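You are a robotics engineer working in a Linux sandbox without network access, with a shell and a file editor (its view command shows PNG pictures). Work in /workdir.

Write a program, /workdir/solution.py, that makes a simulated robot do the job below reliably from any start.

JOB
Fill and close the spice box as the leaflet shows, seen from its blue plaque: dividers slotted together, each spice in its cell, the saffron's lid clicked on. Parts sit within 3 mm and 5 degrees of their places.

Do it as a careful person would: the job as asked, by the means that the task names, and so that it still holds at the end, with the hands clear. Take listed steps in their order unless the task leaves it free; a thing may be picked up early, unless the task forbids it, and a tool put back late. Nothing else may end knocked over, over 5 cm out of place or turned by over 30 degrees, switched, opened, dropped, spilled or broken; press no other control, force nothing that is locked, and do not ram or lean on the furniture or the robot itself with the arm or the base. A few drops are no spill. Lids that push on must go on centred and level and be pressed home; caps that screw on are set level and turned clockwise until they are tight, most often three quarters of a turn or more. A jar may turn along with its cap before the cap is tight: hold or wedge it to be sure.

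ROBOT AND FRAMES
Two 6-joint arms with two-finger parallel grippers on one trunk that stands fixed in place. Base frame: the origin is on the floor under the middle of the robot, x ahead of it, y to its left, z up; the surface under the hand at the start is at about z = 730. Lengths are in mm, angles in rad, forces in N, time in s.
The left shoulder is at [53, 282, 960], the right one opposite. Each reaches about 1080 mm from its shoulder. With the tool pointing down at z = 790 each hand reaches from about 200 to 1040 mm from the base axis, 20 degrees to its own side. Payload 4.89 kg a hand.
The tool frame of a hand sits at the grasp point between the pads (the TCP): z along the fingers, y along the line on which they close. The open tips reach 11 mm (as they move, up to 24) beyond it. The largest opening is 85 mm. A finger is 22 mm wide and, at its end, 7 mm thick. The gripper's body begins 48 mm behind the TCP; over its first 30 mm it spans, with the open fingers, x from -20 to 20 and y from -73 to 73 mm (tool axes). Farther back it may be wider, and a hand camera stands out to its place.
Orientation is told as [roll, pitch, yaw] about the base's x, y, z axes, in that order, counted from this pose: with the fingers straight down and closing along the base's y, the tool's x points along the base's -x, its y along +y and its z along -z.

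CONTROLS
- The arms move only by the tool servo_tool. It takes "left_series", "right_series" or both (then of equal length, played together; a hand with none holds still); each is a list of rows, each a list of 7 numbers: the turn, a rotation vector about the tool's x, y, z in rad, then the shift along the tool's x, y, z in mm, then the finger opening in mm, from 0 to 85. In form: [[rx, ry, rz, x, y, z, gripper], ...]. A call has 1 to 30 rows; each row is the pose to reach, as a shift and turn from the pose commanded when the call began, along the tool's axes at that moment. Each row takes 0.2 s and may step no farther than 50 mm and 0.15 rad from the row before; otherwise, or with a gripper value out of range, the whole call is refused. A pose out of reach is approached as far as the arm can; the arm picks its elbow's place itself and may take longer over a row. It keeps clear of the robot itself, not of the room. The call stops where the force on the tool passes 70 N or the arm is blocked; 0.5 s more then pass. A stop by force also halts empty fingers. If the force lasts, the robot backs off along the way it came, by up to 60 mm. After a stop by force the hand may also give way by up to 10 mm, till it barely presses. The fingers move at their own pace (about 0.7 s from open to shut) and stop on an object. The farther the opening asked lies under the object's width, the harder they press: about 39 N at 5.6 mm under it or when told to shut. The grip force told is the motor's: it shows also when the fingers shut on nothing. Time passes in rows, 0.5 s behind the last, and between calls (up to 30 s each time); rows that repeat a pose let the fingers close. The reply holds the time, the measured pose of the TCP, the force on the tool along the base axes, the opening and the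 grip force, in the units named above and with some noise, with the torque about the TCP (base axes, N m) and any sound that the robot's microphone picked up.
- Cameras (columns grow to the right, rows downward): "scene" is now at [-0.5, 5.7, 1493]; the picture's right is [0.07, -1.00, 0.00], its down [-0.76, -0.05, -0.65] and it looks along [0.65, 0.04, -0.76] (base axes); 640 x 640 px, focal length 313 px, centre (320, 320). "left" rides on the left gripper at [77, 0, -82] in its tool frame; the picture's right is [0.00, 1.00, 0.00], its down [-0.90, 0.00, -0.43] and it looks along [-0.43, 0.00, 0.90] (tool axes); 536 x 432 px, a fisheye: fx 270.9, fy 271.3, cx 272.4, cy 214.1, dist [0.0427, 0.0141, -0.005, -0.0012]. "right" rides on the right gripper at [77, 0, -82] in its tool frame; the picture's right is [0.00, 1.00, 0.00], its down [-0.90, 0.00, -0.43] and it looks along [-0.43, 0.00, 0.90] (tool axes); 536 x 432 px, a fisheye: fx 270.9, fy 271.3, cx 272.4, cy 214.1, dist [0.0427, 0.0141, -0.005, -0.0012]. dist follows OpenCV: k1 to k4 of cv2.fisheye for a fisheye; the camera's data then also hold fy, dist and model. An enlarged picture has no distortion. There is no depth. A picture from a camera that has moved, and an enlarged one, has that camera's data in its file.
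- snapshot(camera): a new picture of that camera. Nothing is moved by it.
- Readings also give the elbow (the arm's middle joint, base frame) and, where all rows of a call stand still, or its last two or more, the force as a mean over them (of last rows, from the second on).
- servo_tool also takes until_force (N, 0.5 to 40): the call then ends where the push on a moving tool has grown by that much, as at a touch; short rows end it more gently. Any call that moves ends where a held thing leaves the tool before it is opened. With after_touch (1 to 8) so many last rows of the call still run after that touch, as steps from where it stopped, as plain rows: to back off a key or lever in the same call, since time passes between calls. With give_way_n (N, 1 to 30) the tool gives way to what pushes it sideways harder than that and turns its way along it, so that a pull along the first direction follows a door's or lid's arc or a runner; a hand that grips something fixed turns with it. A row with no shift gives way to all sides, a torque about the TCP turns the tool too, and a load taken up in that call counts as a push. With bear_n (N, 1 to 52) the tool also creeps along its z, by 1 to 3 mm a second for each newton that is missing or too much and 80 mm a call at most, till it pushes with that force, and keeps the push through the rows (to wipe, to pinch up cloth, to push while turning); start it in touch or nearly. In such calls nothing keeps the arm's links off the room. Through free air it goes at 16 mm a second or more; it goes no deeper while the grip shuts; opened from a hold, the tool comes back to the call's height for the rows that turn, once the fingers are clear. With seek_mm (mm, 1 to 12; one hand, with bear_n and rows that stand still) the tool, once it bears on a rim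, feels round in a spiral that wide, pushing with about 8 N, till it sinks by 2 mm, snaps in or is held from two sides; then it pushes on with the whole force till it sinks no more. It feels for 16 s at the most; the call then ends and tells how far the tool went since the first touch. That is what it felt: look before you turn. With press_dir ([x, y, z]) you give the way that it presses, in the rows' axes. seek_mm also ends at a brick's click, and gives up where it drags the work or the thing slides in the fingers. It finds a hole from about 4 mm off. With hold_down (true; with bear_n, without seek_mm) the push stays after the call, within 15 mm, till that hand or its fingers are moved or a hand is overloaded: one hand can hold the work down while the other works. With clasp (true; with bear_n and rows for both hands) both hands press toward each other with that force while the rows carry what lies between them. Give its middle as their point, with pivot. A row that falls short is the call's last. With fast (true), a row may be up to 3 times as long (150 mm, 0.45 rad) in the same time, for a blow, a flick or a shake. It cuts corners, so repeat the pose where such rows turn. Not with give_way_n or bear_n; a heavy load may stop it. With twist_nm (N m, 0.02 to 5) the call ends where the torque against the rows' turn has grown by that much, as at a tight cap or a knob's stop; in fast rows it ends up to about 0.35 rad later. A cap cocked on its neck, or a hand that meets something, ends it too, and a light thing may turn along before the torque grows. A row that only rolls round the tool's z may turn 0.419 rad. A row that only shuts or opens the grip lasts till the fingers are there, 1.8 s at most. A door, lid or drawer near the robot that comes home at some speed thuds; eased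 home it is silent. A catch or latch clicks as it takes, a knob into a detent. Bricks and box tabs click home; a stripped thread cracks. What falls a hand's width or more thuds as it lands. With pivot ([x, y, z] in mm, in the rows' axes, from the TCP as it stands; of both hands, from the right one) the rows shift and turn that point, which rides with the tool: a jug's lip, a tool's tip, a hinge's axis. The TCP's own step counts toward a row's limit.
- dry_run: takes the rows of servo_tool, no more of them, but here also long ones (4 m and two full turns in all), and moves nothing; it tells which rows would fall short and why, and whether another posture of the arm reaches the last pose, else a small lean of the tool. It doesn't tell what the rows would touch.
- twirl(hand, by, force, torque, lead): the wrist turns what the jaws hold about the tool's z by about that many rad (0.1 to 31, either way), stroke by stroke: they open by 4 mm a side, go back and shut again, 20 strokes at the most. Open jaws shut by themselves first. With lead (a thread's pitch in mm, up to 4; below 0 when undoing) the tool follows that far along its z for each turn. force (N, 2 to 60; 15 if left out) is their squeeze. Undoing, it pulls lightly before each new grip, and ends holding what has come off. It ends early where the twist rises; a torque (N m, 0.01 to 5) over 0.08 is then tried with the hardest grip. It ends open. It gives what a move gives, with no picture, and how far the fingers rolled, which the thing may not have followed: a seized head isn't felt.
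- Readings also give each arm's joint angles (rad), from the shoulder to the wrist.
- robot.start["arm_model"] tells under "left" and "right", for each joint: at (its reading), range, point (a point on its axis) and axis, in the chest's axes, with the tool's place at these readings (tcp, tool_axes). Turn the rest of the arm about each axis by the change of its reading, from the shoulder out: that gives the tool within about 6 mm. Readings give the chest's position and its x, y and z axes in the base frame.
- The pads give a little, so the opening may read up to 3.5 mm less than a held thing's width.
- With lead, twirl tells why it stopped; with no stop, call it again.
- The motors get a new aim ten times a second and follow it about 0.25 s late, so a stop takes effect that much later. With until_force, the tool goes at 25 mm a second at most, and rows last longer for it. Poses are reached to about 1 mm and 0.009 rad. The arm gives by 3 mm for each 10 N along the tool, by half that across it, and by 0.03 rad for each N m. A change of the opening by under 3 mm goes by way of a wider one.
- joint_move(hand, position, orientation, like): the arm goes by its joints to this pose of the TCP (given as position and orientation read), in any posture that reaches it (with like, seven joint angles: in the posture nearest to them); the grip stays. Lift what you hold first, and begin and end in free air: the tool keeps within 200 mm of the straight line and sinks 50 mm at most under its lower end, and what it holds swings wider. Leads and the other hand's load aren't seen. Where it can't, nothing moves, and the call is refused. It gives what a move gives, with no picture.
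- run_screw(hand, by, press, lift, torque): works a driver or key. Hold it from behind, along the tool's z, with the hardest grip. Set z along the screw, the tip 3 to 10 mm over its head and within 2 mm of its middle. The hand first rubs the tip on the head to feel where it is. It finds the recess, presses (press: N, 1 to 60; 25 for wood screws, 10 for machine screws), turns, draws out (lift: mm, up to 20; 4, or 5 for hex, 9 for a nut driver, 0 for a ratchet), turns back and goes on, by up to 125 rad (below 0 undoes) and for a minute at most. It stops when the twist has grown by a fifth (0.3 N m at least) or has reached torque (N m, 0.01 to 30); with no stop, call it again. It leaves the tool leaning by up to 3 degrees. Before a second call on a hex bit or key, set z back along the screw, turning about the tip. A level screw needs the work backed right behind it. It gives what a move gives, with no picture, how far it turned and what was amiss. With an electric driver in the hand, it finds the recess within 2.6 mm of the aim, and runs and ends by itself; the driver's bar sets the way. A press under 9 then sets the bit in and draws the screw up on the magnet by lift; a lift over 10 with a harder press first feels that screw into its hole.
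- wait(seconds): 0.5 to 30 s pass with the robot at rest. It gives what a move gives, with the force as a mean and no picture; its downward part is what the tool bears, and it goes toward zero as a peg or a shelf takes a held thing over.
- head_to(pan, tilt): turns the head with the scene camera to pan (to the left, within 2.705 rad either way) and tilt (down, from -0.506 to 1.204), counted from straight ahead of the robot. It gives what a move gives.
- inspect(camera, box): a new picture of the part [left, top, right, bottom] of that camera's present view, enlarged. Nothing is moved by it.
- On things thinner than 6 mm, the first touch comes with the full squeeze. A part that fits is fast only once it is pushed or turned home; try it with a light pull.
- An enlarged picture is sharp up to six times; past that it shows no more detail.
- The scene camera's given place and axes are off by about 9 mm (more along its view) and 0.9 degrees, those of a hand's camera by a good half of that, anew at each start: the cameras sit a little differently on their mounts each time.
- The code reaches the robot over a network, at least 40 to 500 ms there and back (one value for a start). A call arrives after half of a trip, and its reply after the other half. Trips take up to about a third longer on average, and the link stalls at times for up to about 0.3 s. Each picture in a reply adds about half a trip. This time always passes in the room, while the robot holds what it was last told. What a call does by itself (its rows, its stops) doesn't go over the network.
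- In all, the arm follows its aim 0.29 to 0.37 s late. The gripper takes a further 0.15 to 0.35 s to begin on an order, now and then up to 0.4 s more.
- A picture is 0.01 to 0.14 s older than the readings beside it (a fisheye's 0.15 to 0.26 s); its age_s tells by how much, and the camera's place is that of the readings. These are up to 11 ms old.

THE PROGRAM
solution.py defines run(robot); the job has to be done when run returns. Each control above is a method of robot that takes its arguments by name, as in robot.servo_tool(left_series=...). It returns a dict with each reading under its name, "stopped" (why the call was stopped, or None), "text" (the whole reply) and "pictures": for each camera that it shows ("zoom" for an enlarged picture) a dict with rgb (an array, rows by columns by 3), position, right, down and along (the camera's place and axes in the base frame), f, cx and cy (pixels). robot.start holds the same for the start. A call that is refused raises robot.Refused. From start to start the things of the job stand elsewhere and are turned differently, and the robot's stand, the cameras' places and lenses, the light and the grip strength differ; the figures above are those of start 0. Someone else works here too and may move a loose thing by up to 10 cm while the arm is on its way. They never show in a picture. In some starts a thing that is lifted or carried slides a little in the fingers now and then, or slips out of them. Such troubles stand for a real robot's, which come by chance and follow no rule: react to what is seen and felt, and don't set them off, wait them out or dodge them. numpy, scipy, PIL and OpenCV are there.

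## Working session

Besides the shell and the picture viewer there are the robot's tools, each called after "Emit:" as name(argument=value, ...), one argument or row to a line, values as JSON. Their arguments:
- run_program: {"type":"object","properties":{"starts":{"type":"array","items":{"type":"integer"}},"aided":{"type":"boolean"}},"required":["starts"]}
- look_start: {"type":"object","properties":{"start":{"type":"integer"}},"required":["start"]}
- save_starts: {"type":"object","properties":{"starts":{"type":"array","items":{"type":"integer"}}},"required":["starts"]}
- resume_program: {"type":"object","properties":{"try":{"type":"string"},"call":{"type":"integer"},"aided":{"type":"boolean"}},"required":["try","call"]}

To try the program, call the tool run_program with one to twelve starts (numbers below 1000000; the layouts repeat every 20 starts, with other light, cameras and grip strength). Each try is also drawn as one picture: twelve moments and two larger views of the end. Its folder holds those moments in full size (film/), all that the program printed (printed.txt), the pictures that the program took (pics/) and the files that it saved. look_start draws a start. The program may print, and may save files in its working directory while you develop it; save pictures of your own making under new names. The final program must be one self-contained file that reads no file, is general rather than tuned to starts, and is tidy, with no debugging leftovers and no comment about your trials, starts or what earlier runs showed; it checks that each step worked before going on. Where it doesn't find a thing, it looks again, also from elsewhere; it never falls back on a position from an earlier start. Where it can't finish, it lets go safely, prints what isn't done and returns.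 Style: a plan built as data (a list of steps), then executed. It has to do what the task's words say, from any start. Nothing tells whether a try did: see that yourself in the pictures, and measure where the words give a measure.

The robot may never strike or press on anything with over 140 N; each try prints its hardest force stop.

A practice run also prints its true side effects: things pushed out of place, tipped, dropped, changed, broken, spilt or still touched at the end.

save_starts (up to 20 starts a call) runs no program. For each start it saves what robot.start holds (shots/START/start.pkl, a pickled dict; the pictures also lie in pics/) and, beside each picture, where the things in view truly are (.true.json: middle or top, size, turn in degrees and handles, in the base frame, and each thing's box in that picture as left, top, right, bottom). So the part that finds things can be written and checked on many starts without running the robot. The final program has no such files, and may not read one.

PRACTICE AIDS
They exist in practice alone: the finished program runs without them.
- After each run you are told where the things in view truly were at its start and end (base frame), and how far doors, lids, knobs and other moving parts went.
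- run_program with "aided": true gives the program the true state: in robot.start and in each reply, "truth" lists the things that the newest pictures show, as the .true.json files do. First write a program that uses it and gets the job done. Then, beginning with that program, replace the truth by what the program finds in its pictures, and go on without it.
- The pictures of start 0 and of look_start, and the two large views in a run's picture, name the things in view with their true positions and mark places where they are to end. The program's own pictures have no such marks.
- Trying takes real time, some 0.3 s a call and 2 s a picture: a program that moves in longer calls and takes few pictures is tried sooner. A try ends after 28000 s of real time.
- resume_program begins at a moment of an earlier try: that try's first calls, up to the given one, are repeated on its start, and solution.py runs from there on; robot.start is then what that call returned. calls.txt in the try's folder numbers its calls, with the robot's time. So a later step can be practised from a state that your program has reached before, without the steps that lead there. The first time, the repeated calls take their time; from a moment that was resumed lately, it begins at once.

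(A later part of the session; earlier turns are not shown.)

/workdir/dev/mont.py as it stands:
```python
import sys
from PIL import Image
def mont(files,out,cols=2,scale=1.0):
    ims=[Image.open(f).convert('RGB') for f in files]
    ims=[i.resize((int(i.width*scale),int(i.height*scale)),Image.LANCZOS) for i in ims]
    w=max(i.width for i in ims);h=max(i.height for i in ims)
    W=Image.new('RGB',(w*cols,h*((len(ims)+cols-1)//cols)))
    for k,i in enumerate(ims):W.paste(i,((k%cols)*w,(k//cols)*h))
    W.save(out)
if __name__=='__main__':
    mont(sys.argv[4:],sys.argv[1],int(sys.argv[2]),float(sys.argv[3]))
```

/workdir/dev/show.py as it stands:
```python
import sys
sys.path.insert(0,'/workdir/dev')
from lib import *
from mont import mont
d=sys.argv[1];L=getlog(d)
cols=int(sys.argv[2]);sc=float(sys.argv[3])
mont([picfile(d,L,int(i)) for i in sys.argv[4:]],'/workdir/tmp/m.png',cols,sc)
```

Emit:
run_program(
  starts=[60,61,62,63,64,65,66,67,68,69,70,71],
)

```text
start 60: the program ran to its end; ended at 1123 s after 526 calls; force stops 0; side effects: none; picture: runs/023_start60/film.png
truly, at the start (base frame, mm): spice box middle [619.0, 70.0, 748.0], turned -90.0 degrees; dark divider middle [423.0, 343.0, 750.0], turned -129.0 degrees; dark divider middle [447.0, 324.0, 750.0], turned -129.0 degrees; pale divider middle [470.0, 306.0, 750.0], turned -129.0 degrees; pale divider middle [494.0, 287.0, 750.0], turned -129.0 degrees; turmeric cup middle [597.0, -240.0, 753.0], turned 123.0 degrees; chilli cup middle [594.0, -316.0, 753.0], turned 83.0 degrees; cumin cup middle [446.0, -164.0, 753.0], turned 38.0 degrees; cardamom cup middle [544.0, -104.0, 753.0], turned -25.0 degrees; saffron cup middle [498.0, -242.0, 753.0], turned -6.0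 degrees; salt cup middle [725.0, -103.0, 753.0], turned 179.0 degrees; nigella cup middle [445.0, 117.0, 753.0], turned 5.0 degrees; rose petal cup middle [766.0, 175.0, 753.0], turned -20.0 degrees; sumac cup middle [672.0, -174.0, 753.0], turned -5.0 degrees; spice box lid middle [810.0, 358.0, 761.0], turned -87.0 degrees; saffron cup lid middle [718.0, -289.0, 736.0], turned 111.0 degrees
truly, at the end (base frame, mm): spice box middle [619.0, 70.0, 748.0], turned -90.0 degrees; dark divider middle [650.0, 70.0, 752.0], turned 90.0 degrees; dark divider middle [591.0, 70.0, 752.0], turned 90.0 degrees; pale divider middle [620.0, 100.0, 752.0], turned -180.0 degrees; pale divider middle [620.0, 41.0, 752.0], turned -180.0 degrees; turmeric cup middle [560.0, 129.0, 760.0], turned 168.0 degrees; chilli cup middle [560.0, 70.0, 760.0], turned 94.0 degrees; cumin cup middle [561.0, 12.0, 760.0], turned -7.0 degrees; cardamom cup middle [619.0, 128.0, 760.0], turned 20.0 degrees; saffron cup middle [619.0, 71.0, 760.0], turned -52.0 degrees; salt cup middle [620.0, 11.0, 760.0], turned -136.0 degrees; nigella cup middle [678.0, 130.0, 760.0], turned -39.0 degrees; rose petal cup middle [678.0, 70.0, 760.0], turned 25.0 degrees; sumac cup middle [679.0, 10.0, 760.0], turned 40.0 degrees; spice box lid middle [621.0, 70.0, 791.0], turned -90.0 degrees; saffron cup lid middle [619.0, 71.0, 780.0], turned 156.0 degrees
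The box is filled and closed.

start 61: the program ran to its end; ended at 1072 s after 553 calls; force stops 0; side effects: none; picture: runs/023_start61/film.png
truly, at the start (base frame, mm): spice box middle [658.0, 77.0, 748.0], turned -86.0 degrees; dark divider middle [601.0, 347.0, 750.0], turned -110.0 degrees; dark divider middle [629.0, 337.0, 750.0], turned -110.0 degrees; pale divider middle [657.0, 327.0, 750.0], turned -110.0 degrees; pale divider middle [686.0, 316.0, 750.0], turned -110.0 degrees; turmeric cup middle [490.0, -159.0, 753.0], turned 152.0 degrees; chilli cup middle [813.0, -126.0, 753.0], turned 100.0 degrees; cumin cup middle [728.0, -263.0, 753.0], turned -58.0 degrees; cardamom cup middle [630.0, -217.0, 753.0], turned 111.0 degrees; saffron cup middle [626.0, -93.0, 753.0], turned 96.0 degrees; salt cup middle [478.0, -68.0, 753.0], turned 153.0 degrees; nigella cup middle [497.0, 122.0, 753.0], turned -89.0 degrees; rose petal cup middle [421.0, -246.0, 753.0], turned -179.0 degrees; sumac cup middle [716.0, -134.0, 753.0], turned -180.0 degrees; spice box lid middle [864.0, 354.0, 761.0], turned -10.0 degrees; saffron cup lid middle [825.0, 69.0, 736.0], turned -67.0 degrees
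truly, at the end (base frame, mm): spice box middle [658.0, 78.0, 748.0], turned -86.0 degrees; dark divider middle [688.0, 80.0, 752.0], turned 94.0 degrees; dark divider middle [629.0, 75.0, 752.0], turned 94.0 degrees; pale divider middle [657.0, 107.0, 752.0], turned -176.0 degrees; pale divider middle [661.0, 48.0, 752.0], turned -176.0 degrees; turmeric cup middle [595.0, 133.0, 760.0], turned 111.0 degrees; chilli cup middle [600.0, 74.0, 760.0], turned 60.0 degrees; cumin cup middle [604.0, 15.0, 760.0], turned -99.0 degrees; cardamom cup middle [653.0, 137.0, 760.0], turned 70.0 degrees; saffron cup middle [658.0, 77.0, 760.0], turned 55.0 degrees; salt cup middle [663.0, 19.0, 760.0], turned 118.0 degrees; nigella cup middle [713.0, 141.0, 760.0], turned -129.0 degrees; rose petal cup middle [717.0, 83.0, 760.0], turned 140.0 degrees; sumac cup middle [723.0, 24.0, 760.0], turned 140.0 degrees; spice box lid middle [659.0, 78.0, 791.0], turned 4.0 degrees; saffron cup lid middle [659.0, 77.0, 780.0], turned -108.0 degrees
The box is filled and closed.

start 62: the program ran to its end; ended at 1152 s after 527 calls; force stops 0; side effects: none; picture: runs/023_start62/film.png
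truly, at the start (base frame, mm): spice box middle [509.0, 26.0, 748.0], turned -119.0 degrees; dark divider middle [571.0, 335.0, 750.0], turned -106.0 degrees; dark divider middle [600.0, 327.0, 750.0], turned -106.0 degrees; pale divider middle [629.0, 318.0, 750.0], turned -106.0 degrees; pale divider middle [658.0, 310.0, 750.0], turned -106.0 degrees; turmeric cup middle [817.0, -175.0, 753.0], turned 34.0 degrees; chilli cup middle [777.0, -44.0, 753.0], turned 138.0 degrees; cumin cup middle [706.0, 68.0, 753.0], turned -34.0 degrees; cardamom cup middle [726.0, -129.0, 753.0], turned -1.0 degrees; saffron cup middle [786.0, 42.0, 753.0], turned 78.0 degrees; salt cup middle [629.0, -226.0, 753.0], turned -24.0 degrees; nigella cup middle [728.0, -199.0, 753.0], turned -13.0 degrees; rose petal cup middle [713.0, 169.0, 753.0], turned -144.0 degrees; sumac cup middle [441.0, -300.0, 753.0], turned -105.0 degrees; spice box lid middle [887.0, 358.0, 761.0], turned -81.0 degrees; saffron cup lid middle [835.0, 132.0, 736.0], turned -89.0 degrees
truly, at the end (base frame, mm): spice box middle [509.0, 26.0, 748.0], turned -119.0 degrees; dark divider middle [536.0, 11.0, 752.0], turned -119.0 degrees; dark divider middle [484.0, 40.0, 752.0], turned -119.0 degrees; pale divider middle [524.0, 51.0, 752.0], turned 151.0 degrees; pale divider middle [495.0, 0.0, 752.0], turned 150.0 degrees; turmeric cup middle [487.0, 106.0, 760.0], turned 50.0 degrees; chilli cup middle [457.0, 54.0, 760.0], turned 154.0 degrees; cumin cup middle [429.0, 2.0, 760.0], turned -18.0 degrees; cardamom cup middle [538.0, 77.0, 760.0], turned 15.0 degrees; saffron cup middle [510.0, 25.0, 760.0], turned 77.0 degrees; salt cup middle [480.0, -27.0, 760.0], turned -8.0 degrees; nigella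 cup middle [589.0, 48.0, 760.0], turned 49.0 degrees; rose petal cup middle [561.0, -4.0, 760.0], turned -128.0 degrees; sumac cup middle [532.0, -55.0, 760.0], turned -89.0 degrees; spice box lid middle [509.0, 26.0, 791.0], turned -119.0 degrees; saffron cup lid middle [510.0, 25.0, 780.0], turned -73.0 degrees
The box is filled and closed.

start 63: the program ran to its end; ended at 1491 s after 613 calls; force stops 0; side effects: none; picture: runs/023_start63/film.png
truly, at the start (base frame, mm): spice box middle [574.0, -27.0, 748.0], turned -92.0 degrees; dark divider middle [442.0, 244.0, 750.0], turned -111.0 degrees; dark divider middle [470.0, 234.0, 750.0], turned -111.0 degrees; pale divider middle [498.0, 223.0, 750.0], turned -111.0 degrees; pale divider middle [526.0, 212.0, 750.0], turned -111.0 degrees; turmeric cup middle [407.0, -352.0, 753.0], turned 80.0 degrees; chilli cup middle [409.0, -140.0, 753.0], turned -13.0 degrees; cumin cup middle [689.0, -279.0, 753.0], turned 0.0 degrees; cardamom cup middle [405.0, -44.0, 753.0], turned 132.0 degrees; saffron cup middle [507.0, -397.0, 753.0], turned -72.0 degrees; salt cup middle [590.0, -216.0, 753.0], turned 71.0 degrees; nigella cup middle [511.0, -309.0, 753.0], turned -97.0 degrees; rose petal cup middle [705.0, -170.0, 753.0], turned -177.0 degrees; sumac cup middle [322.0, -149.0, 753.0], turned 160.0 degrees; spice box lid middle [728.0, 217.0, 761.0], turned -170.0 degrees; saffron cup lid middle [725.0, 30.0, 736.0], turned 80.0 degrees
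truly, at the end (base frame, mm): spice box middle [575.0, -28.0, 748.0], turned -92.0 degrees; dark divider middle [605.0, -29.0, 752.0], turned -92.0 degrees; dark divider middle [546.0, -27.0, 752.0], turned -92.0 degrees; pale divider middle [577.0, 2.0, 752.0], turned 178.0 degrees; pale divider middle [574.0, -58.0, 752.0], turned 178.0 degrees; turmeric cup middle [517.0, 32.0, 760.0], turned 123.0 degrees; chilli cup middle [516.0, -27.0, 760.0], turned 30.0 degrees; cumin cup middle [513.0, -85.0, 760.0], turned 43.0 degrees; cardamom cup middle [577.0, 31.0, 760.0], turned 175.0 degrees; saffron cup middle [575.0, -29.0, 760.0], turned -30.0 degrees; salt cup middle [573.0, -87.0, 760.0], turned 114.0 degrees; nigella cup middle [636.0, 28.0, 760.0], turned -71.0 degrees; rose petal cup middle [633.0, -30.0, 760.0], turned -134.0 degrees; sumac cup middle [631.0, -91.0, 760.0], turned -156.0 degrees; spice box lid middle [575.0, -27.0, 791.0], turned 178.0 degrees; saffron cup lid middle [575.0, -29.0, 780.0], turned 38.0 degrees
fit the left pale divider: it does not go in
put the sumac in its cell: the sumac is not where it should be
The box is filled and closed.

start 64: the program ran to its end; ended at 1387 s after 604 calls; force stops 0; side effects: none; picture: runs/023_start64/film.png
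truly, at the start (base frame, mm): spice box middle [574.0, 117.0, 748.0], turned -91.0 degrees; dark divider middle [444.0, 338.0, 750.0], turned -59.0 degrees; dark divider middle [470.0, 354.0, 750.0], turned -59.0 degrees; pale divider middle [496.0, 369.0, 750.0], turned -59.0 degrees; pale divider middle [521.0, 384.0, 750.0], turned -59.0 degrees; turmeric cup middle [612.0, -132.0, 753.0], turned -12.0 degrees; chilli cup middle [524.0, -45.0, 753.0], turned -28.0 degrees; cumin cup middle [337.0, -174.0, 753.0], turned -179.0 degrees; cardamom cup middle [270.0, 44.0, 753.0], turned -76.0 degrees; saffron cup middle [724.0, -224.0, 753.0], turned 84.0 degrees; salt cup middle [640.0, -46.0, 753.0], turned -94.0 degrees; nigella cup middle [513.0, -152.0, 753.0], turned -109.0 degrees; rose petal cup middle [422.0, 76.0, 753.0], turned 60.0 degrees; sumac cup middle [529.0, -256.0, 753.0], turned -43.0 degrees; spice box lid middle [821.0, 360.0, 761.0], turned 98.0 degrees; saffron cup lid middle [728.0, 48.0, 736.0], turned 95.0 degrees
truly, at the end (base frame, mm): spice box middle [574.0, 116.0, 748.0], turned -91.0 degrees; dark divider middle [603.0, 115.0, 752.0], turned 89.0 degrees; dark divider middle [545.0, 116.0, 752.0], turned 89.0 degrees; pale divider middle [575.0, 146.0, 752.0], turned -1.0 degrees; pale divider middle [574.0, 86.0, 752.0], turned -1.0 degrees; turmeric cup middle [515.0, 175.0, 760.0], turned 32.0 degrees; chilli cup middle [515.0, 116.0, 760.0], turned -7.0 degrees; cumin cup middle [513.0, 58.0, 760.0], turned -136.0 degrees; cardamom cup middle [576.0, 174.0, 760.0], turned -33.0 degrees; saffron cup middle [573.0, 114.0, 760.0], turned 128.0 degrees; salt cup middle [572.0, 56.0, 760.0], turned -84.0 degrees; nigella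 cup middle [635.0, 173.0, 760.0], turned -65.0 degrees; rose petal cup middle [633.0, 114.0, 760.0], turned 103.0 degrees; sumac cup middle [631.0, 55.0, 760.0], turned 2.0 degrees; spice box lid middle [574.0, 116.0, 791.0], turned 89.0 degrees; saffron cup lid middle [573.0, 114.0, 780.0], turned 139.0 degrees
fit the far dark divider: the part slipped out of the fingers
put the sumac in its cell: the part slipped out of the fingers
put the chilli in its cell: the part slipped out of the fingers
close the box: the part slipped out of the fingers
The box is filled and closed.

start 65: the program ran to its end; ended at 1191 s after 571 calls; force stops 0; side effects: none; picture: runs/023_start65/film.png
truly, at the start (base frame, mm): spice box middle [590.0, 115.0, 748.0], turned -94.0 degrees; dark divider middle [591.0, 365.0, 750.0], turned -75.0 degrees; dark divider middle [620.0, 373.0, 750.0], turned -75.0 degrees; pale divider middle [649.0, 380.0, 750.0], turned -75.0 degrees; pale divider middle [678.0, 388.0, 750.0], turned -75.0 degrees; turmeric cup middle [495.0, -160.0, 753.0], turned 11.0 degrees; chilli cup middle [764.0, -149.0, 753.0], turned -95.0 degrees; cumin cup middle [780.0, 54.0, 753.0], turned 134.0 degrees; cardamom cup middle [571.0, -146.0, 753.0], turned -180.0 degrees; saffron cup middle [974.0, -238.0, 753.0], turned 82.0 degrees; salt cup middle [516.0, -70.0, 753.0], turned 88.0 degrees; nigella cup middle [659.0, -251.0, 753.0], turned -129.0 degrees; rose petal cup middle [760.0, -60.0, 753.0], turned -82.0 degrees; sumac cup middle [836.0, -211.0, 753.0], turned 169.0 degrees; spice box lid middle [946.0, 397.0, 761.0], turned 160.0 degrees; saffron cup lid middle [754.0, 145.0, 736.0], turned -87.0 degrees
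truly, at the end (base frame, mm): spice box middle [589.0, 114.0, 748.0], turned -93.0 degrees; dark divider middle [619.0, 112.0, 752.0], turned 87.0 degrees; dark divider middle [560.0, 116.0, 752.0], turned 87.0 degrees; pale divider middle [591.0, 143.0, 752.0], turned -3.0 degrees; pale divider middle [587.0, 85.0, 752.0], turned -3.0 degrees; turmeric cup middle [534.0, 176.0, 760.0], turned 53.0 degrees; chilli cup middle [530.0, 117.0, 760.0], turned -54.0 degrees; cumin cup middle [526.0, 60.0, 760.0], turned 98.0 degrees; cardamom cup middle [592.0, 172.0, 760.0], turned -138.0 degrees; saffron cup middle [588.0, 114.0, 760.0], turned 124.0 degrees; salt cup middle [585.0, 54.0, 760.0], turned 129.0 degrees; nigella cup middle [651.0, 169.0, 760.0], turned -87.0 degrees; rose petal cup middle [648.0, 110.0, 760.0], turned -113.0 degrees; sumac cup middle [644.0, 51.0, 760.0], turned -150.0 degrees; spice box lid middle [589.0, 115.0, 791.0], turned 177.0 degrees; saffron cup lid middle [588.0, 114.0, 780.0], turned -45.0 degrees
put the turmeric in its cell: the part slipped out of the fingers
The box is filled and closed.

start 66: the program ran to its end; ended at 1186 s after 527 calls; force stops 0; side effects: none; picture: runs/023_start66/film.png
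truly, at the start (base frame, mm): spice box middle [431.0, 189.0, 748.0], turned 3.0 degrees; dark divider middle [457.0, 423.0, 750.0], turned -73.0 degrees; dark divider middle [485.0, 432.0, 750.0], turned -73.0 degrees; pale divider middle [514.0, 441.0, 750.0], turned -73.0 degrees; pale divider middle [543.0, 449.0, 750.0], turned -73.0 degrees; turmeric cup middle [545.0, 15.0, 753.0], turned 145.0 degrees; chilli cup middle [446.0, 13.0, 753.0], turned 93.0 degrees; cumin cup middle [735.0, -137.0, 753.0], turned 9.0 degrees; cardamom cup middle [711.0, 250.0, 753.0], turned -5.0 degrees; saffron cup middle [784.0, -227.0, 753.0], turned 41.0 degrees; salt cup middle [635.0, 47.0, 753.0], turned 55.0 degrees; nigella cup middle [637.0, 154.0, 753.0], turned -71.0 degrees; rose petal cup middle [724.0, 124.0, 753.0], turned -9.0 degrees; sumac cup middle [491.0, -172.0, 753.0], turned -42.0 degrees; spice box lid middle [822.0, 437.0, 761.0], turned -130.0 degrees; saffron cup lid middle [740.0, 35.0, 736.0], turned 149.0 degrees
truly, at the end (base frame, mm): spice box middle [433.0, 189.0, 748.0], turned 3.0 degrees; dark divider middle [431.0, 219.0, 752.0], turned 3.0 degrees; dark divider middle [435.0, 160.0, 752.0], turned 3.0 degrees; pale divider middle [404.0, 188.0, 752.0], turned -87.0 degrees; pale divider middle [462.0, 192.0, 752.0], turned -86.0 degrees; turmeric cup middle [377.0, 128.0, 760.0], turned 103.0 degrees; chilli cup middle [436.0, 132.0, 760.0], turned 51.0 degrees; cumin cup middle [495.0, 135.0, 760.0], turned -32.0 degrees; cardamom cup middle [373.0, 188.0, 760.0], turned -47.0 degrees; saffron cup middle [434.0, 189.0, 760.0], turned 89.0 degrees; salt cup middle [492.0, 193.0, 760.0], turned 103.0 degrees; nigella cup middle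 [371.0, 245.0, 760.0], turned -23.0 degrees; rose petal cup middle [430.0, 249.0, 760.0], turned 74.0 degrees; sumac cup middle [488.0, 251.0, 760.0], turned 6.0 degrees; spice box lid middle [433.0, 190.0, 791.0], turned -87.0 degrees; saffron cup lid middle [434.0, 189.0, 780.0], turned 106.0 degrees
The box is filled and closed.

start 67: the program ran to its end; ended at 1158 s after 574 calls; force stops 0; side effects: none; picture: runs/023_start67/film.png
truly, at the start (base frame, mm): spice box middle [666.0, 37.0, 748.0], turned -89.0 degrees; dark divider middle [507.0, 251.0, 750.0], turned -83.0 degrees; dark divider middle [537.0, 254.0, 750.0], turned -83.0 degrees; pale divider middle [567.0, 258.0, 750.0], turned -83.0 degrees; pale divider middle [596.0, 261.0, 750.0], turned -83.0 degrees; turmeric cup middle [601.0, -250.0, 753.0], turned 38.0 degrees; chilli cup middle [579.0, -134.0, 753.0], turned 43.0 degrees; cumin cup middle [781.0, -368.0, 753.0], turned -85.0 degrees; cardamom cup middle [453.0, -336.0, 753.0], turned 71.0 degrees; saffron cup middle [801.0, -188.0, 753.0], turned 96.0 degrees; salt cup middle [488.0, 57.0, 753.0], turned -115.0 degrees; nigella cup middle [686.0, -342.0, 753.0], turned 25.0 degrees; rose petal cup middle [684.0, -118.0, 753.0], turned 134.0 degrees; sumac cup middle [705.0, -227.0, 753.0], turned 65.0 degrees; spice box lid middle [882.0, 284.0, 761.0], turned 159.0 degrees; saffron cup lid middle [826.0, 57.0, 736.0], turned 62.0 degrees
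truly, at the end (base frame, mm): spice box middle [666.0, 37.0, 748.0], turned -89.0 degrees; dark divider middle [696.0, 38.0, 752.0], turned -89.0 degrees; dark divider middle [637.0, 37.0, 752.0], turned -89.0 degrees; pale divider middle [665.0, 66.0, 752.0], turned 1.0 degrees; pale divider middle [666.0, 8.0, 752.0], turned 1.0 degrees; turmeric cup middle [606.0, 95.0, 760.0], turned -6.0 degrees; chilli cup middle [607.0, 36.0, 760.0], turned -1.0 degrees; cumin cup middle [609.0, -24.0, 760.0], turned -128.0 degrees; cardamom cup middle [665.0, 97.0, 760.0], turned 28.0 degrees; saffron cup middle [666.0, 38.0, 760.0], turned 57.0 degrees; salt cup middle [667.0, -21.0, 760.0], turned -159.0 degrees; nigella cup middle [723.0, 99.0, 760.0], turned -14.0 degrees; rose petal cup middle [725.0, 39.0, 760.0], turned 137.0 degrees; sumac cup middle [726.0, -19.0, 760.0], turned 21.0 degrees; spice box lid middle [666.0, 38.0, 791.0], turned -179.0 degrees; saffron cup lid middle [666.0, 38.0, 780.0], turned 16.0 degrees
put the saffron in its cell: the saffron is not where it should be
The box is filled and closed.

start 68: the program ran to its end; ended at 1461 s after 735 calls; force stops 0; side effects: none; picture: runs/023_start68/film.png
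truly, at the start (base frame, mm): spice box middle [719.0, 120.0, 748.0], turned -90.0 degrees; dark divider middle [494.0, 386.0, 750.0], turned -127.0 degrees; dark divider middle [518.0, 368.0, 750.0], turned -127.0 degrees; pale divider middle [542.0, 350.0, 750.0], turned -127.0 degrees; pale divider middle [566.0, 332.0, 750.0], turned -127.0 degrees; turmeric cup middle [768.0, -185.0, 753.0], turned 133.0 degrees; chilli cup middle [529.0, 88.0, 753.0], turned -80.0 degrees; cumin cup middle [429.0, -169.0, 753.0], turned -31.0 degrees; cardamom cup middle [861.0, 135.0, 753.0], turned 174.0 degrees; saffron cup middle [876.0, -243.0, 753.0], turned -116.0 degrees; salt cup middle [674.0, -179.0, 753.0], turned -121.0 degrees; nigella cup middle [456.0, -58.0, 753.0], turned 0.0 degrees; rose petal cup middle [601.0, -58.0, 753.0], turned 119.0 degrees; sumac cup middle [844.0, -79.0, 753.0], turned 131.0 degrees; spice box lid middle [870.0, 363.0, 761.0], turned -80.0 degrees; saffron cup lid middle [871.0, 30.0, 736.0], turned 93.0 degrees
truly, at the end (base frame, mm): spice box middle [721.0, 121.0, 748.0], turned -89.0 degrees; dark divider middle [751.0, 121.0, 752.0], turned 91.0 degrees; dark divider middle [692.0, 121.0, 752.0], turned 91.0 degrees; pale divider middle [721.0, 150.0, 752.0], turned -180.0 degrees; pale divider middle [722.0, 91.0, 752.0], turned -179.0 degrees; turmeric cup middle [661.0, 180.0, 760.0], turned 89.0 degrees; chilli cup middle [662.0, 120.0, 760.0], turned -124.0 degrees; cumin cup middle [663.0, 62.0, 760.0], turned -75.0 degrees; cardamom cup middle [720.0, 180.0, 760.0], turned 141.0 degrees; saffron cup middle [722.0, 120.0, 760.0], turned -161.0 degrees; salt cup middle [722.0, 61.0, 760.0], turned -169.0 degrees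; nigella cup middle [780.0, 181.0, 760.0], turned -38.0 degrees; rose petal cup middle [779.0, 122.0, 760.0], turned 68.0 degrees; sumac cup middle [780.0, 62.0, 760.0], turned 87.0 degrees; spice box lid middle [721.0, 121.0, 791.0], turned -90.0 degrees; saffron cup lid middle [722.0, 120.0, 780.0], turned 50.0 degrees
put the rose in its cell: the rose is not where it should be
put the salt in its cell: the part slipped out of the fingers
click the saffron's lid on: it does not go in
The box is filled and closed.

start 69: the program ran to its end; ended at 1607 s after 694 calls; force stops 0; side effects: none; picture: runs/023_start69/film.png
truly, at the start (base frame, mm): spice box middle [589.0, 59.0, 748.0], turned 6.0 degrees; dark divider middle [466.0, 305.0, 750.0], turned -88.0 degrees; dark divider middle [496.0, 306.0, 750.0], turned -88.0 degrees; pale divider middle [526.0, 307.0, 750.0], turned -88.0 degrees; pale divider middle [556.0, 309.0, 750.0], turned -88.0 degrees; turmeric cup middle [774.0, -225.0, 753.0], turned 120.0 degrees; chilli cup middle [579.0, -313.0, 753.0], turned -105.0 degrees; cumin cup middle [421.0, -114.0, 753.0], turned 164.0 degrees; cardamom cup middle [433.0, -26.0, 753.0], turned -102.0 degrees; saffron cup middle [755.0, -44.0, 753.0], turned 22.0 degrees; salt cup middle [557.0, -153.0, 753.0], turned -111.0 degrees; nigella cup middle [679.0, -258.0, 753.0], turned 89.0 degrees; rose petal cup middle [668.0, -113.0, 753.0], turned -138.0 degrees; sumac cup middle [338.0, -108.0, 753.0], turned 39.0 degrees; spice box lid middle [822.0, 336.0, 761.0], turned 89.0 degrees; saffron cup lid middle [758.0, 177.0, 736.0], turned 89.0 degrees
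truly, at the end (base frame, mm): spice box middle [589.0, 57.0, 748.0], turned 7.0 degrees; dark divider middle [586.0, 88.0, 752.0], turned 7.0 degrees; dark divider middle [593.0, 29.0, 752.0], turned 7.0 degrees; pale divider middle [560.0, 55.0, 752.0], turned -83.0 degrees; pale divider middle [618.0, 61.0, 752.0], turned -83.0 degrees; turmeric cup middle [537.0, -4.0, 760.0], turned 75.0 degrees; chilli cup middle [595.0, 3.0, 760.0], turned -143.0 degrees; cumin cup middle [651.0, 9.0, 760.0], turned 121.0 degrees; cardamom cup middle [529.0, 50.0, 760.0], turned -61.0 degrees; saffron cup middle [589.0, 58.0, 760.0], turned -17.0 degrees; salt cup middle [647.0, 65.0, 760.0], turned -149.0 degrees; nigella cup middle [524.0, 109.0, 760.0], turned 50.0 degrees; rose petal cup middle [581.0, 116.0, 760.0], turned -177.0 degrees; sumac cup middle [640.0, 124.0, 760.0], turned 2.0 degrees; spice box lid middle [588.0, 58.0, 791.0], turned 97.0 degrees; saffron cup lid middle [589.0, 58.0, 780.0], turned 89.0 degrees
put the sumac in its cell: the fingers shut to 0 mm, not 49 mm
close the box: it does not go in
close the box: it does not go in
close the box: it does not go in
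The box is filled and closed.

start 70: the program ran to its end; ended at 1144 s after 531 calls; force stops 0; side effects: none; picture: runs/023_start70/film.png
truly, at the start (base frame, mm): spice box middle [518.0, 79.0, 748.0], turned -52.0 degrees; dark divider middle [568.0, 350.0, 750.0], turned -102.0 degrees; dark divider middle [597.0, 344.0, 750.0], turned -102.0 degrees; pale divider middle [627.0, 338.0, 750.0], turned -102.0 degrees; pale divider middle [656.0, 331.0, 750.0], turned -102.0 degrees; turmeric cup middle [529.0, -157.0, 753.0], turned -163.0 degrees; chilli cup middle [417.0, -200.0, 753.0], turned -25.0 degrees; cumin cup middle [744.0, -204.0, 753.0], turned -153.0 degrees; cardamom cup middle [615.0, -231.0, 753.0], turned -8.0 degrees; saffron cup middle [867.0, -322.0, 753.0], turned 163.0 degrees; salt cup middle [659.0, -144.0, 753.0], turned 151.0 degrees; nigella cup middle [512.0, -241.0, 753.0], turned 13.0 degrees; rose petal cup middle [759.0, -100.0, 753.0], turned 96.0 degrees; sumac cup middle [777.0, -302.0, 753.0], turned -24.0 degrees; spice box lid middle [850.0, 335.0, 761.0], turned -98.0 degrees; saffron cup lid middle [717.0, 24.0, 736.0], turned -54.0 degrees
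truly, at the end (base frame, mm): spice box middle [517.0, 79.0, 748.0], turned -53.0 degrees; dark divider middle [541.0, 97.0, 752.0], turned 128.0 degrees; dark divider middle [495.0, 62.0, 752.0], turned 127.0 degrees; pale divider middle [500.0, 103.0, 752.0], turned -143.0 degrees; pale divider middle [536.0, 56.0, 752.0], turned -143.0 degrees; turmeric cup middle [434.0, 91.0, 760.0], turned -171.0 degrees; chilli cup middle [470.0, 43.0, 760.0], turned -33.0 degrees; cumin cup middle [505.0, -4.0, 760.0], turned -160.0 degrees; cardamom cup middle [481.0, 127.0, 760.0], turned -15.0 degrees; saffron cup middle [517.0, 78.0, 760.0], turned 155.0 degrees; salt cup middle [552.0, 33.0, 760.0], turned 143.0 degrees; nigella cup middle [528.0, 162.0, 760.0], turned -12.0 degrees; rose petal cup middle [566.0, 115.0, 760.0], turned 89.0 degrees; sumac cup middle [599.0, 68.0, 760.0], turned -32.0 degrees; spice box lid middle [517.0, 79.0, 791.0], turned -53.0 degrees; saffron cup lid middle [517.0, 79.0, 780.0], turned -63.0 degrees
The box is filled and closed.

start 71: the program ran to its end; ended at 1346 s after 597 calls; force stops 0; side effects: none; picture: runs/023_start71/film.png
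truly, at the start (base frame, mm): spice box middle [608.0, 84.0, 748.0], turned -102.0 degrees; dark divider middle [513.0, 338.0, 750.0], turned -109.0 degrees; dark divider middle [542.0, 329.0, 750.0], turned -109.0 degrees; pale divider middle [570.0, 319.0, 750.0], turned -109.0 degrees; pale divider middle [598.0, 310.0, 750.0], turned -109.0 degrees; turmeric cup middle [566.0, -253.0, 753.0], turned 49.0 degrees; chilli cup middle [476.0, -259.0, 753.0], turned 60.0 degrees; cumin cup middle [650.0, -168.0, 753.0], turned -14.0 degrees; cardamom cup middle [362.0, -211.0, 753.0], turned 45.0 degrees; saffron cup middle [681.0, -90.0, 753.0], turned 177.0 degrees; salt cup middle [501.0, -163.0, 753.0], turned 165.0 degrees; nigella cup middle [405.0, -112.0, 753.0], turned -8.0 degrees; rose petal cup middle [347.0, 83.0, 753.0], turned 121.0 degrees; sumac cup middle [427.0, 56.0, 753.0], turned 89.0 degrees; spice box lid middle [776.0, 350.0, 761.0], turned -98.0 degrees; saffron cup lid middle [576.0, -129.0, 736.0], turned -88.0 degrees
truly, at the end (base frame, mm): spice box middle [610.0, 84.0, 748.0], turned -103.0 degrees; dark divider middle [639.0, 77.0, 752.0], turned -102.0 degrees; dark divider middle [581.0, 90.0, 752.0], turned -103.0 degrees; pale divider middle [616.0, 112.0, 752.0], turned 167.0 degrees; pale divider middle [604.0, 55.0, 752.0], turned 167.0 degrees; turmeric cup middle [566.0, 153.0, 760.0], turned 81.0 degrees; chilli cup middle [551.0, 96.0, 760.0], turned 92.0 degrees; cumin cup middle [539.0, 38.0, 760.0], turned 21.0 degrees; cardamom cup middle [622.0, 141.0, 760.0], turned 77.0 degrees; saffron cup middle [611.0, 83.0, 760.0], turned -162.0 degrees; salt cup middle [597.0, 24.0, 760.0], turned -157.0 degrees;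 nigella cup middle [680.0, 127.0, 760.0], turned 24.0 degrees; rose petal cup middle [667.0, 70.0, 760.0], turned 154.0 degrees; sumac cup middle [655.0, 12.0, 760.0], turned 121.0 degrees; spice box lid middle [610.0, 83.0, 791.0], turned -103.0 degrees; saffron cup lid middle [611.0, 83.0, 780.0], turned -19.0 degrees
put the salt in its cell: the part slipped out of the fingers
put the saffron in its cell: the saffron is not where it should be
click the saffron's lid on: the part slipped out of the fingers
The box is filled and closed.
```

```bash
cd /workdir && sed -n '/STEP centre the cups/,$p' runs/023_start69/dbg.txt | grep -v "centre \[" | cut -c1-200 | head -120
```

```text
#503 STEP centre the cups 0
#504    play left 4 {} None [583.71 61.89 859.02 0.894 0.0040 0.0020] 0.20 0.01 0.10 
#505    play left 12 {} None [648.01 61.69 916.92 -0.0020 0.155 0.0020] -0.10 -0.01 85.20 
#506    square [586.63 60.17 1.679] 1.00 58
#507 CHECK cell sumac [-0.200 1.600 0.0000] True
#508 CHECK cell rose [-0.500 0.700 0.0000] True
#509 CHECK cell nigella [-2.000 1.600 0.0000] True
#510 CHECK cell salt [0.1000 1.300 0.0000] True
#511 CHECK cell cap [-0.200 0.400 0.0000] True
#512 CHECK cell cardamom [-1.400 -1.100 0.0000] True
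#513 CHECK cell cumin [0.1000 1.300 0.0000] True
#514 CHECK cell chilli [0.400 1.300 0.0000] True
#515 CHECK cell turmeric [-0.500 0.400 0.0000] True
#516    play left 11 {} None [517.21 114.64 835.92 -0.679 0.0050 -0.0040] -0.70 -0.01 85.20 
#517    play left 1 {} None [517.21 114.64 835.92 -0.679 0.0050 -0.0040] -0.30 0.00 61.10 
#518    play left 5 {'until_force': 4} None [517.71 115.64 812.12 -0.679 0.0050 -0.0040] -0.20 0.01 61.10 
#519    play left 2 {} None [517.71 115.54 812.02 -0.679 0.0050 -0.0040] -0.60 -0.01 61.10 
#520    play left 3 {} None [518.51 114.64 812.22 -0.679 0.0000 0.0020] 0.40 0.02 61.10 
#521    play left 3 {} None [519.61 113.54 812.32 -0.679 0.0000 0.0020] -0.30 0.01 61.10 
#522    play left 6 {'until_force': 4} None [519.61 113.64 790.12 -0.679 0.0000 0.0020] 1.20 0.01 61.10 
#523    play left 5 {} None [519.61 113.64 790.52 -0.679 0.0000 0.0020] 0.10 -0.00 48.80 
#523 held nigella [0.407 0.333 7.52]
#524    play left 3 {} None [521.81 112.64 791.02 -0.679 0.0000 0.0020] 1.00 -0.03 48.80 
#525    play left 5 {'until_force': 2} stopped in row 3  touch [521.81 112.14 790.22 -0.679 -0.0020 0.0020] -0.10 -0.02 48.80 
#526    play left 5 {} None [521.91 112.14 790.32 -0.679 -0.0020 0.0020] 0.10 0.03 59.60 
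#527    play left 4 {} None [520.31 112.14 819.92 -0.679 0.0000 0.0020] -0.30 -0.02 59.60 
#528    play left 4 {} None [521.31 113.14 860.02 -0.679 0.0000 0.0020] 0.00 0.00 59.60 
#529    play left 11 {} None [649.41 61.34 918.52 -0.0020 0.154 -0.0020] 0.80 -0.02 85.10 
#530    square [586.66 60.40 1.679] 1.00 58
#531 CHECK cell sumac [-0.200 1.600 0.0000] True
#532 CHECK cell rose [-0.500 0.700 0.0000] True
#533 CHECK cell nigella [0.400 0.1000 0.0000] True
#534 CHECK cell salt [0.1000 1.000 0.0000] True
#535 CHECK cell cap [-0.200 0.400 0.0000] True
#536 CHECK cell cardamom [-1.100 -1.100 0.0000] True
#537 CHECK cell cumin [0.1000 1.300 0.0000] True
#538 CHECK cell chilli [0.400 1.300 0.0000] True
#539 CHECK cell turmeric [-0.200 0.700 0.0000] True
#539 STEP close the box 0
#540    play left 4 {} None [649.31 61.43 918.28 -0.0020 0.152 -0.0020] -0.10 -0.04 85.10 
#541    square [586.67 60.39 1.679] 1.00 58
#542    play left 14 {} None [825.81 335.63 977.38 -0.0040 0.0050 0.0000] 0.70 0.01 85.10 
#544    play left 8 {} None [858.21 336.13 898.90 -0.0030 0.105 0.0000] -0.50 0.01 85.10 
#545    lid [1.808 -0.0524 -0.0339 -0.0015 0.0039 -0.0136] 0.98
#546    play left 4 {} None [820.37 336.47 860.95 -0.0120 0.0040 -0.0020] 0.00 -0.00 48.50 
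#547    play left 4 {} None [820.07 337.17 826.35 -0.0120 0.0050 0.0000] -0.10 0.01 48.50 
#548    play left 3 {} None [821.97 335.77 825.85 -0.0120 0.0050 0.0000] -0.10 0.03 48.50 
#549    play left 8 {'until_force': 4} None [821.17 334.57 795.75 -0.0120 0.0050 0.0000] 0.20 0.00 48.50 
#550    play left 5 {} None [821.27 334.67 796.05 -0.0140 -0.0040 0.0000] -0.60 -0.02 25.40 
#550 held lid [-0.416 1.283 27.28]
#551    play left 7 {} None [822.17 335.77 868.55 -0.0120 -0.0030 0.0000] -3.50 -0.01 25.40 
#552    play left 12 {} None [585.07 336.07 868.85 -0.0120 0.0010 -0.0020] -2.90 -0.00 25.40 
#553    play left 16 {} None [584.27 61.27 868.55 0.101 0.0050 0.0040] -3.90 -0.01 25.40 
#554    lid [2.085 -14.66 1.126 0.163 0.0457 -0.0320] 0.88
#555    play left 4 {} None [580.21 80.09 868.50 0.136 -0.0230 -0.162] -3.00 -0.02 25.40 
#556    play left 7 {} None [579.91 79.79 840.90 0.136 -0.0280 -0.161] -0.20 -0.05 25.40 
#557    play left 3 {} None [581.81 79.19 839.20 0.148 -0.0240 -0.164] -1.30 0.04 25.40 
#558    play left 3 {} None [582.91 78.79 838.80 0.139 -0.0330 -0.171] -3.20 -0.00 25.40 
#559    play left 13 {'until_force': 2.0} stopped in row 3  touch [582.61 78.89 838.50 0.139 -0.0330 -0.171] -2.70 0.02 25.40 
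#559 depth 15.77 off [0.294 -0.0074 15.77 -0.0022 -0.0028 -0.0033]
#560    play left 14 {'bear_n': 2.0} None [582.91 77.59 837.10 0.140 -0.0330 -0.176] -3.00 0.00 25.40 
#560 depth 14.37 off [0.594 -1.307 14.37 -0.0012 -0.0028 -0.0083]
#561    play left 14 {'bear_n': 2.0} None [583.11 77.59 835.00 0.138 -0.0330 -0.178] -2.40 0.00 25.40 
#562    play left 10 {'until_force': 2.0} stopped in row 3  touch [583.21 77.69 834.80 0.138 -0.0320 -0.176] -2.80 0.01 25.40 
#562 depth 12.07 off [0.894 -1.207 12.07 -0.0032 -0.0018 -0.0083]
#563    play left 14 {'bear_n': 2.0} None [583.21 76.29 831.40 0.140 -0.0320 -0.175] -2.50 0.04 25.40 
#564    play left 7 {'until_force': 2.0} stopped in row 3  touch [583.51 76.09 830.70 0.140 -0.0320 -0.175] -4.30 0.04 25.40 
#564 depth 7.97 off [1.194 -2.807 7.97 -0.0012 -0.0018 -0.0073]
#565    play left 14 {'bear_n': 2.0} None [583.01 76.19 829.10 0.141 -0.0350 -0.169] -1.30 -0.09 25.40 
#565 depth 6.37 off [0.694 -2.707 6.37 -0.0002 -0.0048 -0.0013]
#566    play left 14 {'bear_n': 2.0} None [583.31 75.89 828.80 0.138 -0.0320 -0.173] -0.90 -0.10 25.40 
#566 depth 6.07 off [0.994 -3.007 6.07 -0.0032 -0.0018 -0.0053]
#567    play left 14 {'bear_n': 2.0} None [583.31 76.19 828.80 0.143 -0.0320 -0.174] 0.00 -0.02 25.40 
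#567 depth 6.07 off [0.994 -2.707 6.07 0.0018 -0.0018 -0.0063]
#568    play left 14 {'bear_n': 2.0} None [583.41 76.19 828.80 0.143 -0.0350 -0.173] -3.30 0.06 25.40 
#568 TROUBLE it does not go in 
#569    play left 4 {} None [584.71 76.39 866.50 0.143 -0.0350 -0.173] -3.90 0.02 25.40 
#570    play left 13 {} None [584.41 333.09 866.80 -0.0120 -0.0020 0.0000] -3.90 -0.02 25.40 
#571    play left 15 {} None [824.01 332.79 863.50 -0.0120 -0.0040 0.0000] -3.00 -0.03 25.40 
#572    play left 1 {} None [824.01 332.79 863.50 -0.0120 -0.0040 0.0000] -3.20 0.01 25.40 
#573    play left 8 {} None [822.01 332.59 834.10 -0.0120 -0.0020 0.0000] -3.30 -0.00 25.40 
#574    play left 3 {} None [823.01 334.89 836.00 -0.0210 -0.0020 0.0000] -3.90 -0.01 25.40 
#575    play left 3 {} None [824.01 334.89 835.60 -0.0120 -0.0010 0.0000] -2.90 0.01 25.40 
#576    play left 16 {'until_force': 2.0} None [823.21 334.19 820.80 -0.0120 -0.0010 0.0000] -3.50 -0.00 25.40 
#577    play left 11 {'until_force': 4} stopped in row 11 touch [823.01 334.39 803.40 -0.0120 -0.0010 0.0000] -3.90 0.01 25.40 
#577 depth 7.43 off [-0.189 -0.579 7.43 0.0030 0.0030 0.0000]
#578    play left 30 {'until_force': 2} stopped in row 3  touch [823.31 334.49 802.90 -0.0120 -0.0010 -0.0020] -2.10 -0.06 25.40 
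#579    play left 5 {} None [823.31 334.29 802.60 -0.0120 -0.0010 -0.0020] -0.50 -0.03 36.90 
#580    play left 4 {} None [822.81 334.69 832.90 -0.0120 -0.0010 -0.0020] 0.50 -0.01 36.90 
#581    play left 4 {} None [823.61 334.39 879.60 -0.0120 -0.0010 -0.0020] -0.10 -0.00 36.90 
#581 STEP close the box 1
#582    play left 14 {} None [649.51 57.29 919.00 0.0000 0.154 0.0030] 0.10 0.02 85.60 
#583    square [585.37 59.71 1.682] 1.00 58
#584    play left 14 {} None [829.06 334.07 976.81 -0.0020 0.0050 -0.0030] 0.40 0.00 85.60 
#586    play left 8 {} None [860.23 333.75 899.43 -0.0030 0.106 -0.0030] -0.20 -0.04 85.60 
#587    lid [2.037 -0.279 -0.0250 -0.0016 0.0034 -0.0265] 0.98
#588    play left 4 {} None [823.89 334.11 859.48 -0.0380 0.0050 -0.0030] -0.90 -0.02 48.30 
#589    play left 4 {} None [824.49 335.11 826.48 -0.0380 0.0050 -0.0030] -1.10 -0.03 48.30 
#590    play left 8 {'until_force': 4} None [822.89 333.61 796.18 -0.0380 0.0050 -0.0030] 0.70 -0.02 48.30 
#591    play left 5 {} None [822.89 333.71 796.58 -0.0400 0.0050 -0.0020] 1.30 0.05 25.60 
#591 held lid [-1.017 2.051 27.83]
#592    play left 7 {} None [823.59 332.51 867.98 -0.0400 0.0050 -0.0030] -2.80 0.02 25.60 
#593    play left 12 {} None [585.79 333.31 868.58 -0.0400 0.0050 -0.0030] -3.60 -0.02 25.60 
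#594    play left 17 {} None [584.79 58.21 868.68 0.110 0.0070 -0.0020] -3.10 -0.01 25.60 
#595    lid [5.17 -28.87 4.61 0.326 0.0818 -0.0540] 0.86
#596    play left 5 {} None [575.70 91.59 869.08 0.166 -0.0300 -0.335] -3.50 0.01 25.60 
#597    play left 8 {} None [574.60 91.19 833.28 0.166 -0.0310 -0.332] 8.30 0.04 26.00 
#598    play left 3 {} None [574.60 91.39 833.18 0.168 -0.0340 -0.339] 18.80 0.12 26.00 
#599    play left 3 {} None [575.00 91.89 833.08 0.169 -0.0320 -0.339] 26.30 0.00 26.00 
#600    play left 20 {'until_force': 2.0} stopped in row 2  touch [575.50 92.39 833.28 0.171 -0.0300 -0.335] 0.40 0.05 26.00 
#600 depth 21.56 off [-0.609 -1.547 21.56 0.0012 0.0012 0.0010]
#601    play left 14 {'bear_n': 2.0} None [575.40 92.79 833.58 0.169 -0.0310 -0.337] -2.10 0.00 26.00 
#601 depth 21.86 off [-0.709 -1.147 21.86 -0.0008 0.0002 -0.0010]
#602    play left 14 {'bear_n': 2.0} None [575.40 92.09 833.58 0.171 -0.0280 -0.337] 0.30 0.05 26.00 
#602 depth 21.86 off [-0.709 -1.847 21.86 0.0012 0.0032 -0.0010]
#603    play left 14 {'bear_n': 2.0} None [575.20 91.89 833.58 0.173 -0.0240 -0.339] 0.40 0.05 26.00 
#603 depth 21.86 off [-0.909 -2.047 21.86 0.0032 0.0072 -0.0030]
#604    play left 14 {'bear_n': 2.0} None [575.30 91.99 833.68 0.169 -0.0330 -0.337] -0.20 -0.04 26.00 
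#604 depth 21.96 off [-0.809 -1.947 21.96 -0.0008 -0.0018 -0.0010]
#605    play left 14 {'bear_n': 2.0} None [575.70 92.29 833.78 0.171 -0.0290 -0.335] 0.20 0.05 25.50 
```

```bash
cd /workdir && grep -E "lid \[|TROUBLE|depth|CHECK lid" runs/023_start69/dbg.txt | tail -42 | cut -c1-150 | grep -v depth; grep -h -B1 -A0 "lid \[" runs/023_start*/dbg.txt | grep -A1 "play left 1[0-9] .* 2[456]\.[0-9]* $" | grep "lid \["; python3 dev/show.py 023_start69 2 1.5 554 595
```

```text
#550 held lid [-0.416 1.283 27.28]
#554    lid [2.085 -14.66 1.126 0.163 0.0457 -0.0320] 0.88
#568 TROUBLE it does not go in 
#587    lid [2.037 -0.279 -0.0250 -0.0016 0.0034 -0.0265] 0.98
#591 held lid [-1.017 2.051 27.83]
#595    lid [5.17 -28.87 4.61 0.326 0.0818 -0.0540] 0.86
#607 TROUBLE it does not go in 
#626    lid [-0.599 1.084 0.0953 -0.0003 0.0043 0.0942] 0.99
#631 held lid [0.376 0.431 27.62]
#635    lid [4.95 -28.17 4.56 0.318 0.0816 -0.0542] 0.87
#647 TROUBLE it does not go in 
#667    lid [-3.439 0.775 0.157 -0.0013 0.0052 0.104] 1.00
#672 held lid [0.332 -0.602 27.62]
#676    lid [0.344 -0.237 0.170 0.0052 0.0038 -0.0001] 0.90
#692    lid [-0.759 0.0372 -0.794 -0.0010 0.0052 -0.0006] 1.00
#692 CHECK lid 0.70 [-0.759 0.0372 -0.794 -0.0006]
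#507    lid [-0.496 -0.0276 0.109 0.0051 -0.0032 -0.0006] 1.00
#535    lid [-0.504 -0.244 0.255 0.0051 -0.0034 0.0015] 0.92
#509    lid [0.515 -0.383 0.0287 0.0024 0.0008 0.0012] 1.00
#593    lid [-0.156 -0.673 0.0135 0.0054 -0.0012 0.0004] 0.97
#587    lid [-0.267 -0.253 0.0758 0.0019 0.0007 0.0001] 0.95
#552    lid [0.142 -0.188 0.0429 0.0053 0.0054 -0.0013] 0.95
#509    lid [0.315 -0.585 0.349 0.0044 0.0024 -0.0005] 1.00
#557    lid [-0.321 -0.351 0.0819 0.0017 -0.0018 -0.0012] 0.99
#717    lid [0.673 -0.127 0.211 0.0038 0.0016 -0.0009] 1.00
#554    lid [2.085 -14.66 1.126 0.163 0.0457 -0.0320] 0.88
#595    lid [5.17 -28.87 4.61 0.326 0.0818 -0.0540] 0.86
#635    lid [4.95 -28.17 4.56 0.318 0.0816 -0.0542] 0.87
#676    lid [0.344 -0.237 0.170 0.0052 0.0038 -0.0001] 0.90
#512    lid [0.415 -1.084 0.420 0.0049 0.0053 0.0005] 1.00
#579    lid [0.0605 -0.0230 -0.0590 0.0007 0.0009 -0.0013] 0.99Traceback (most recent call last):
  File "/workdir/dev/show.py", line 5, in <module>
    d=sys.argv[1];L=getlog(d)
                    ~~~~~~^^^
  File "/workdir/dev/lib.py", line 7, in getlog
    L=pickle.load(open(d+'/log.pkl','rb'));return L
                  ~~~~^^^^^^^^^^^^^^^^^^^
FileNotFoundError: [Errno 2] No such file or directory: '023_start69/log.pkl'
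```

View /workdir/tmp/m.png

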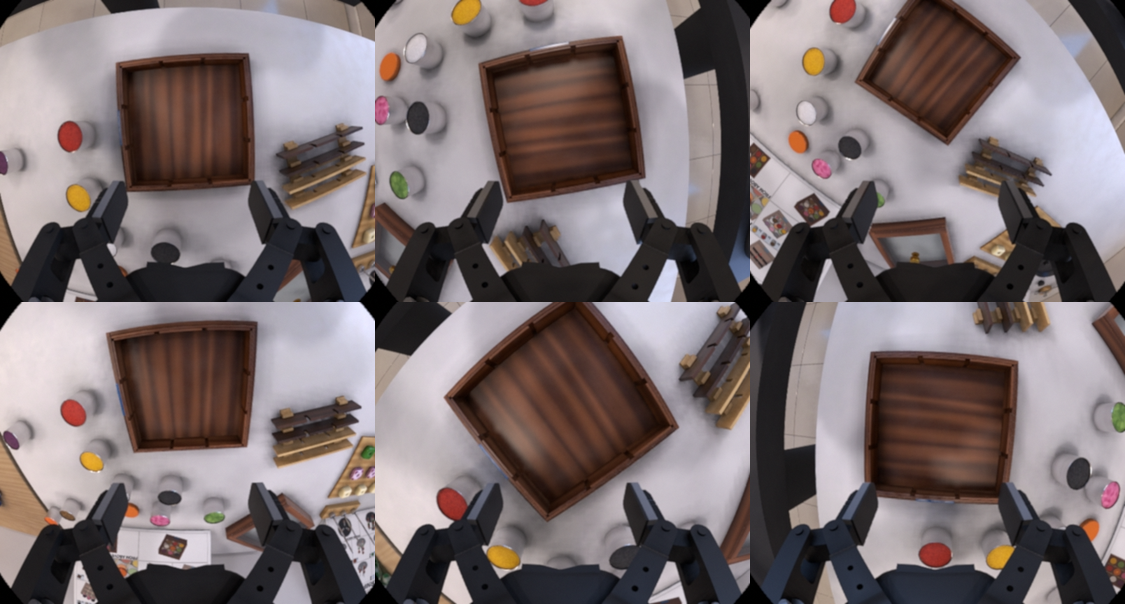

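```bash
cd /workdir && python3 dev/show.py runs/023_start69 2 1.2 554 595 635 676
```

```text
(no output)
```

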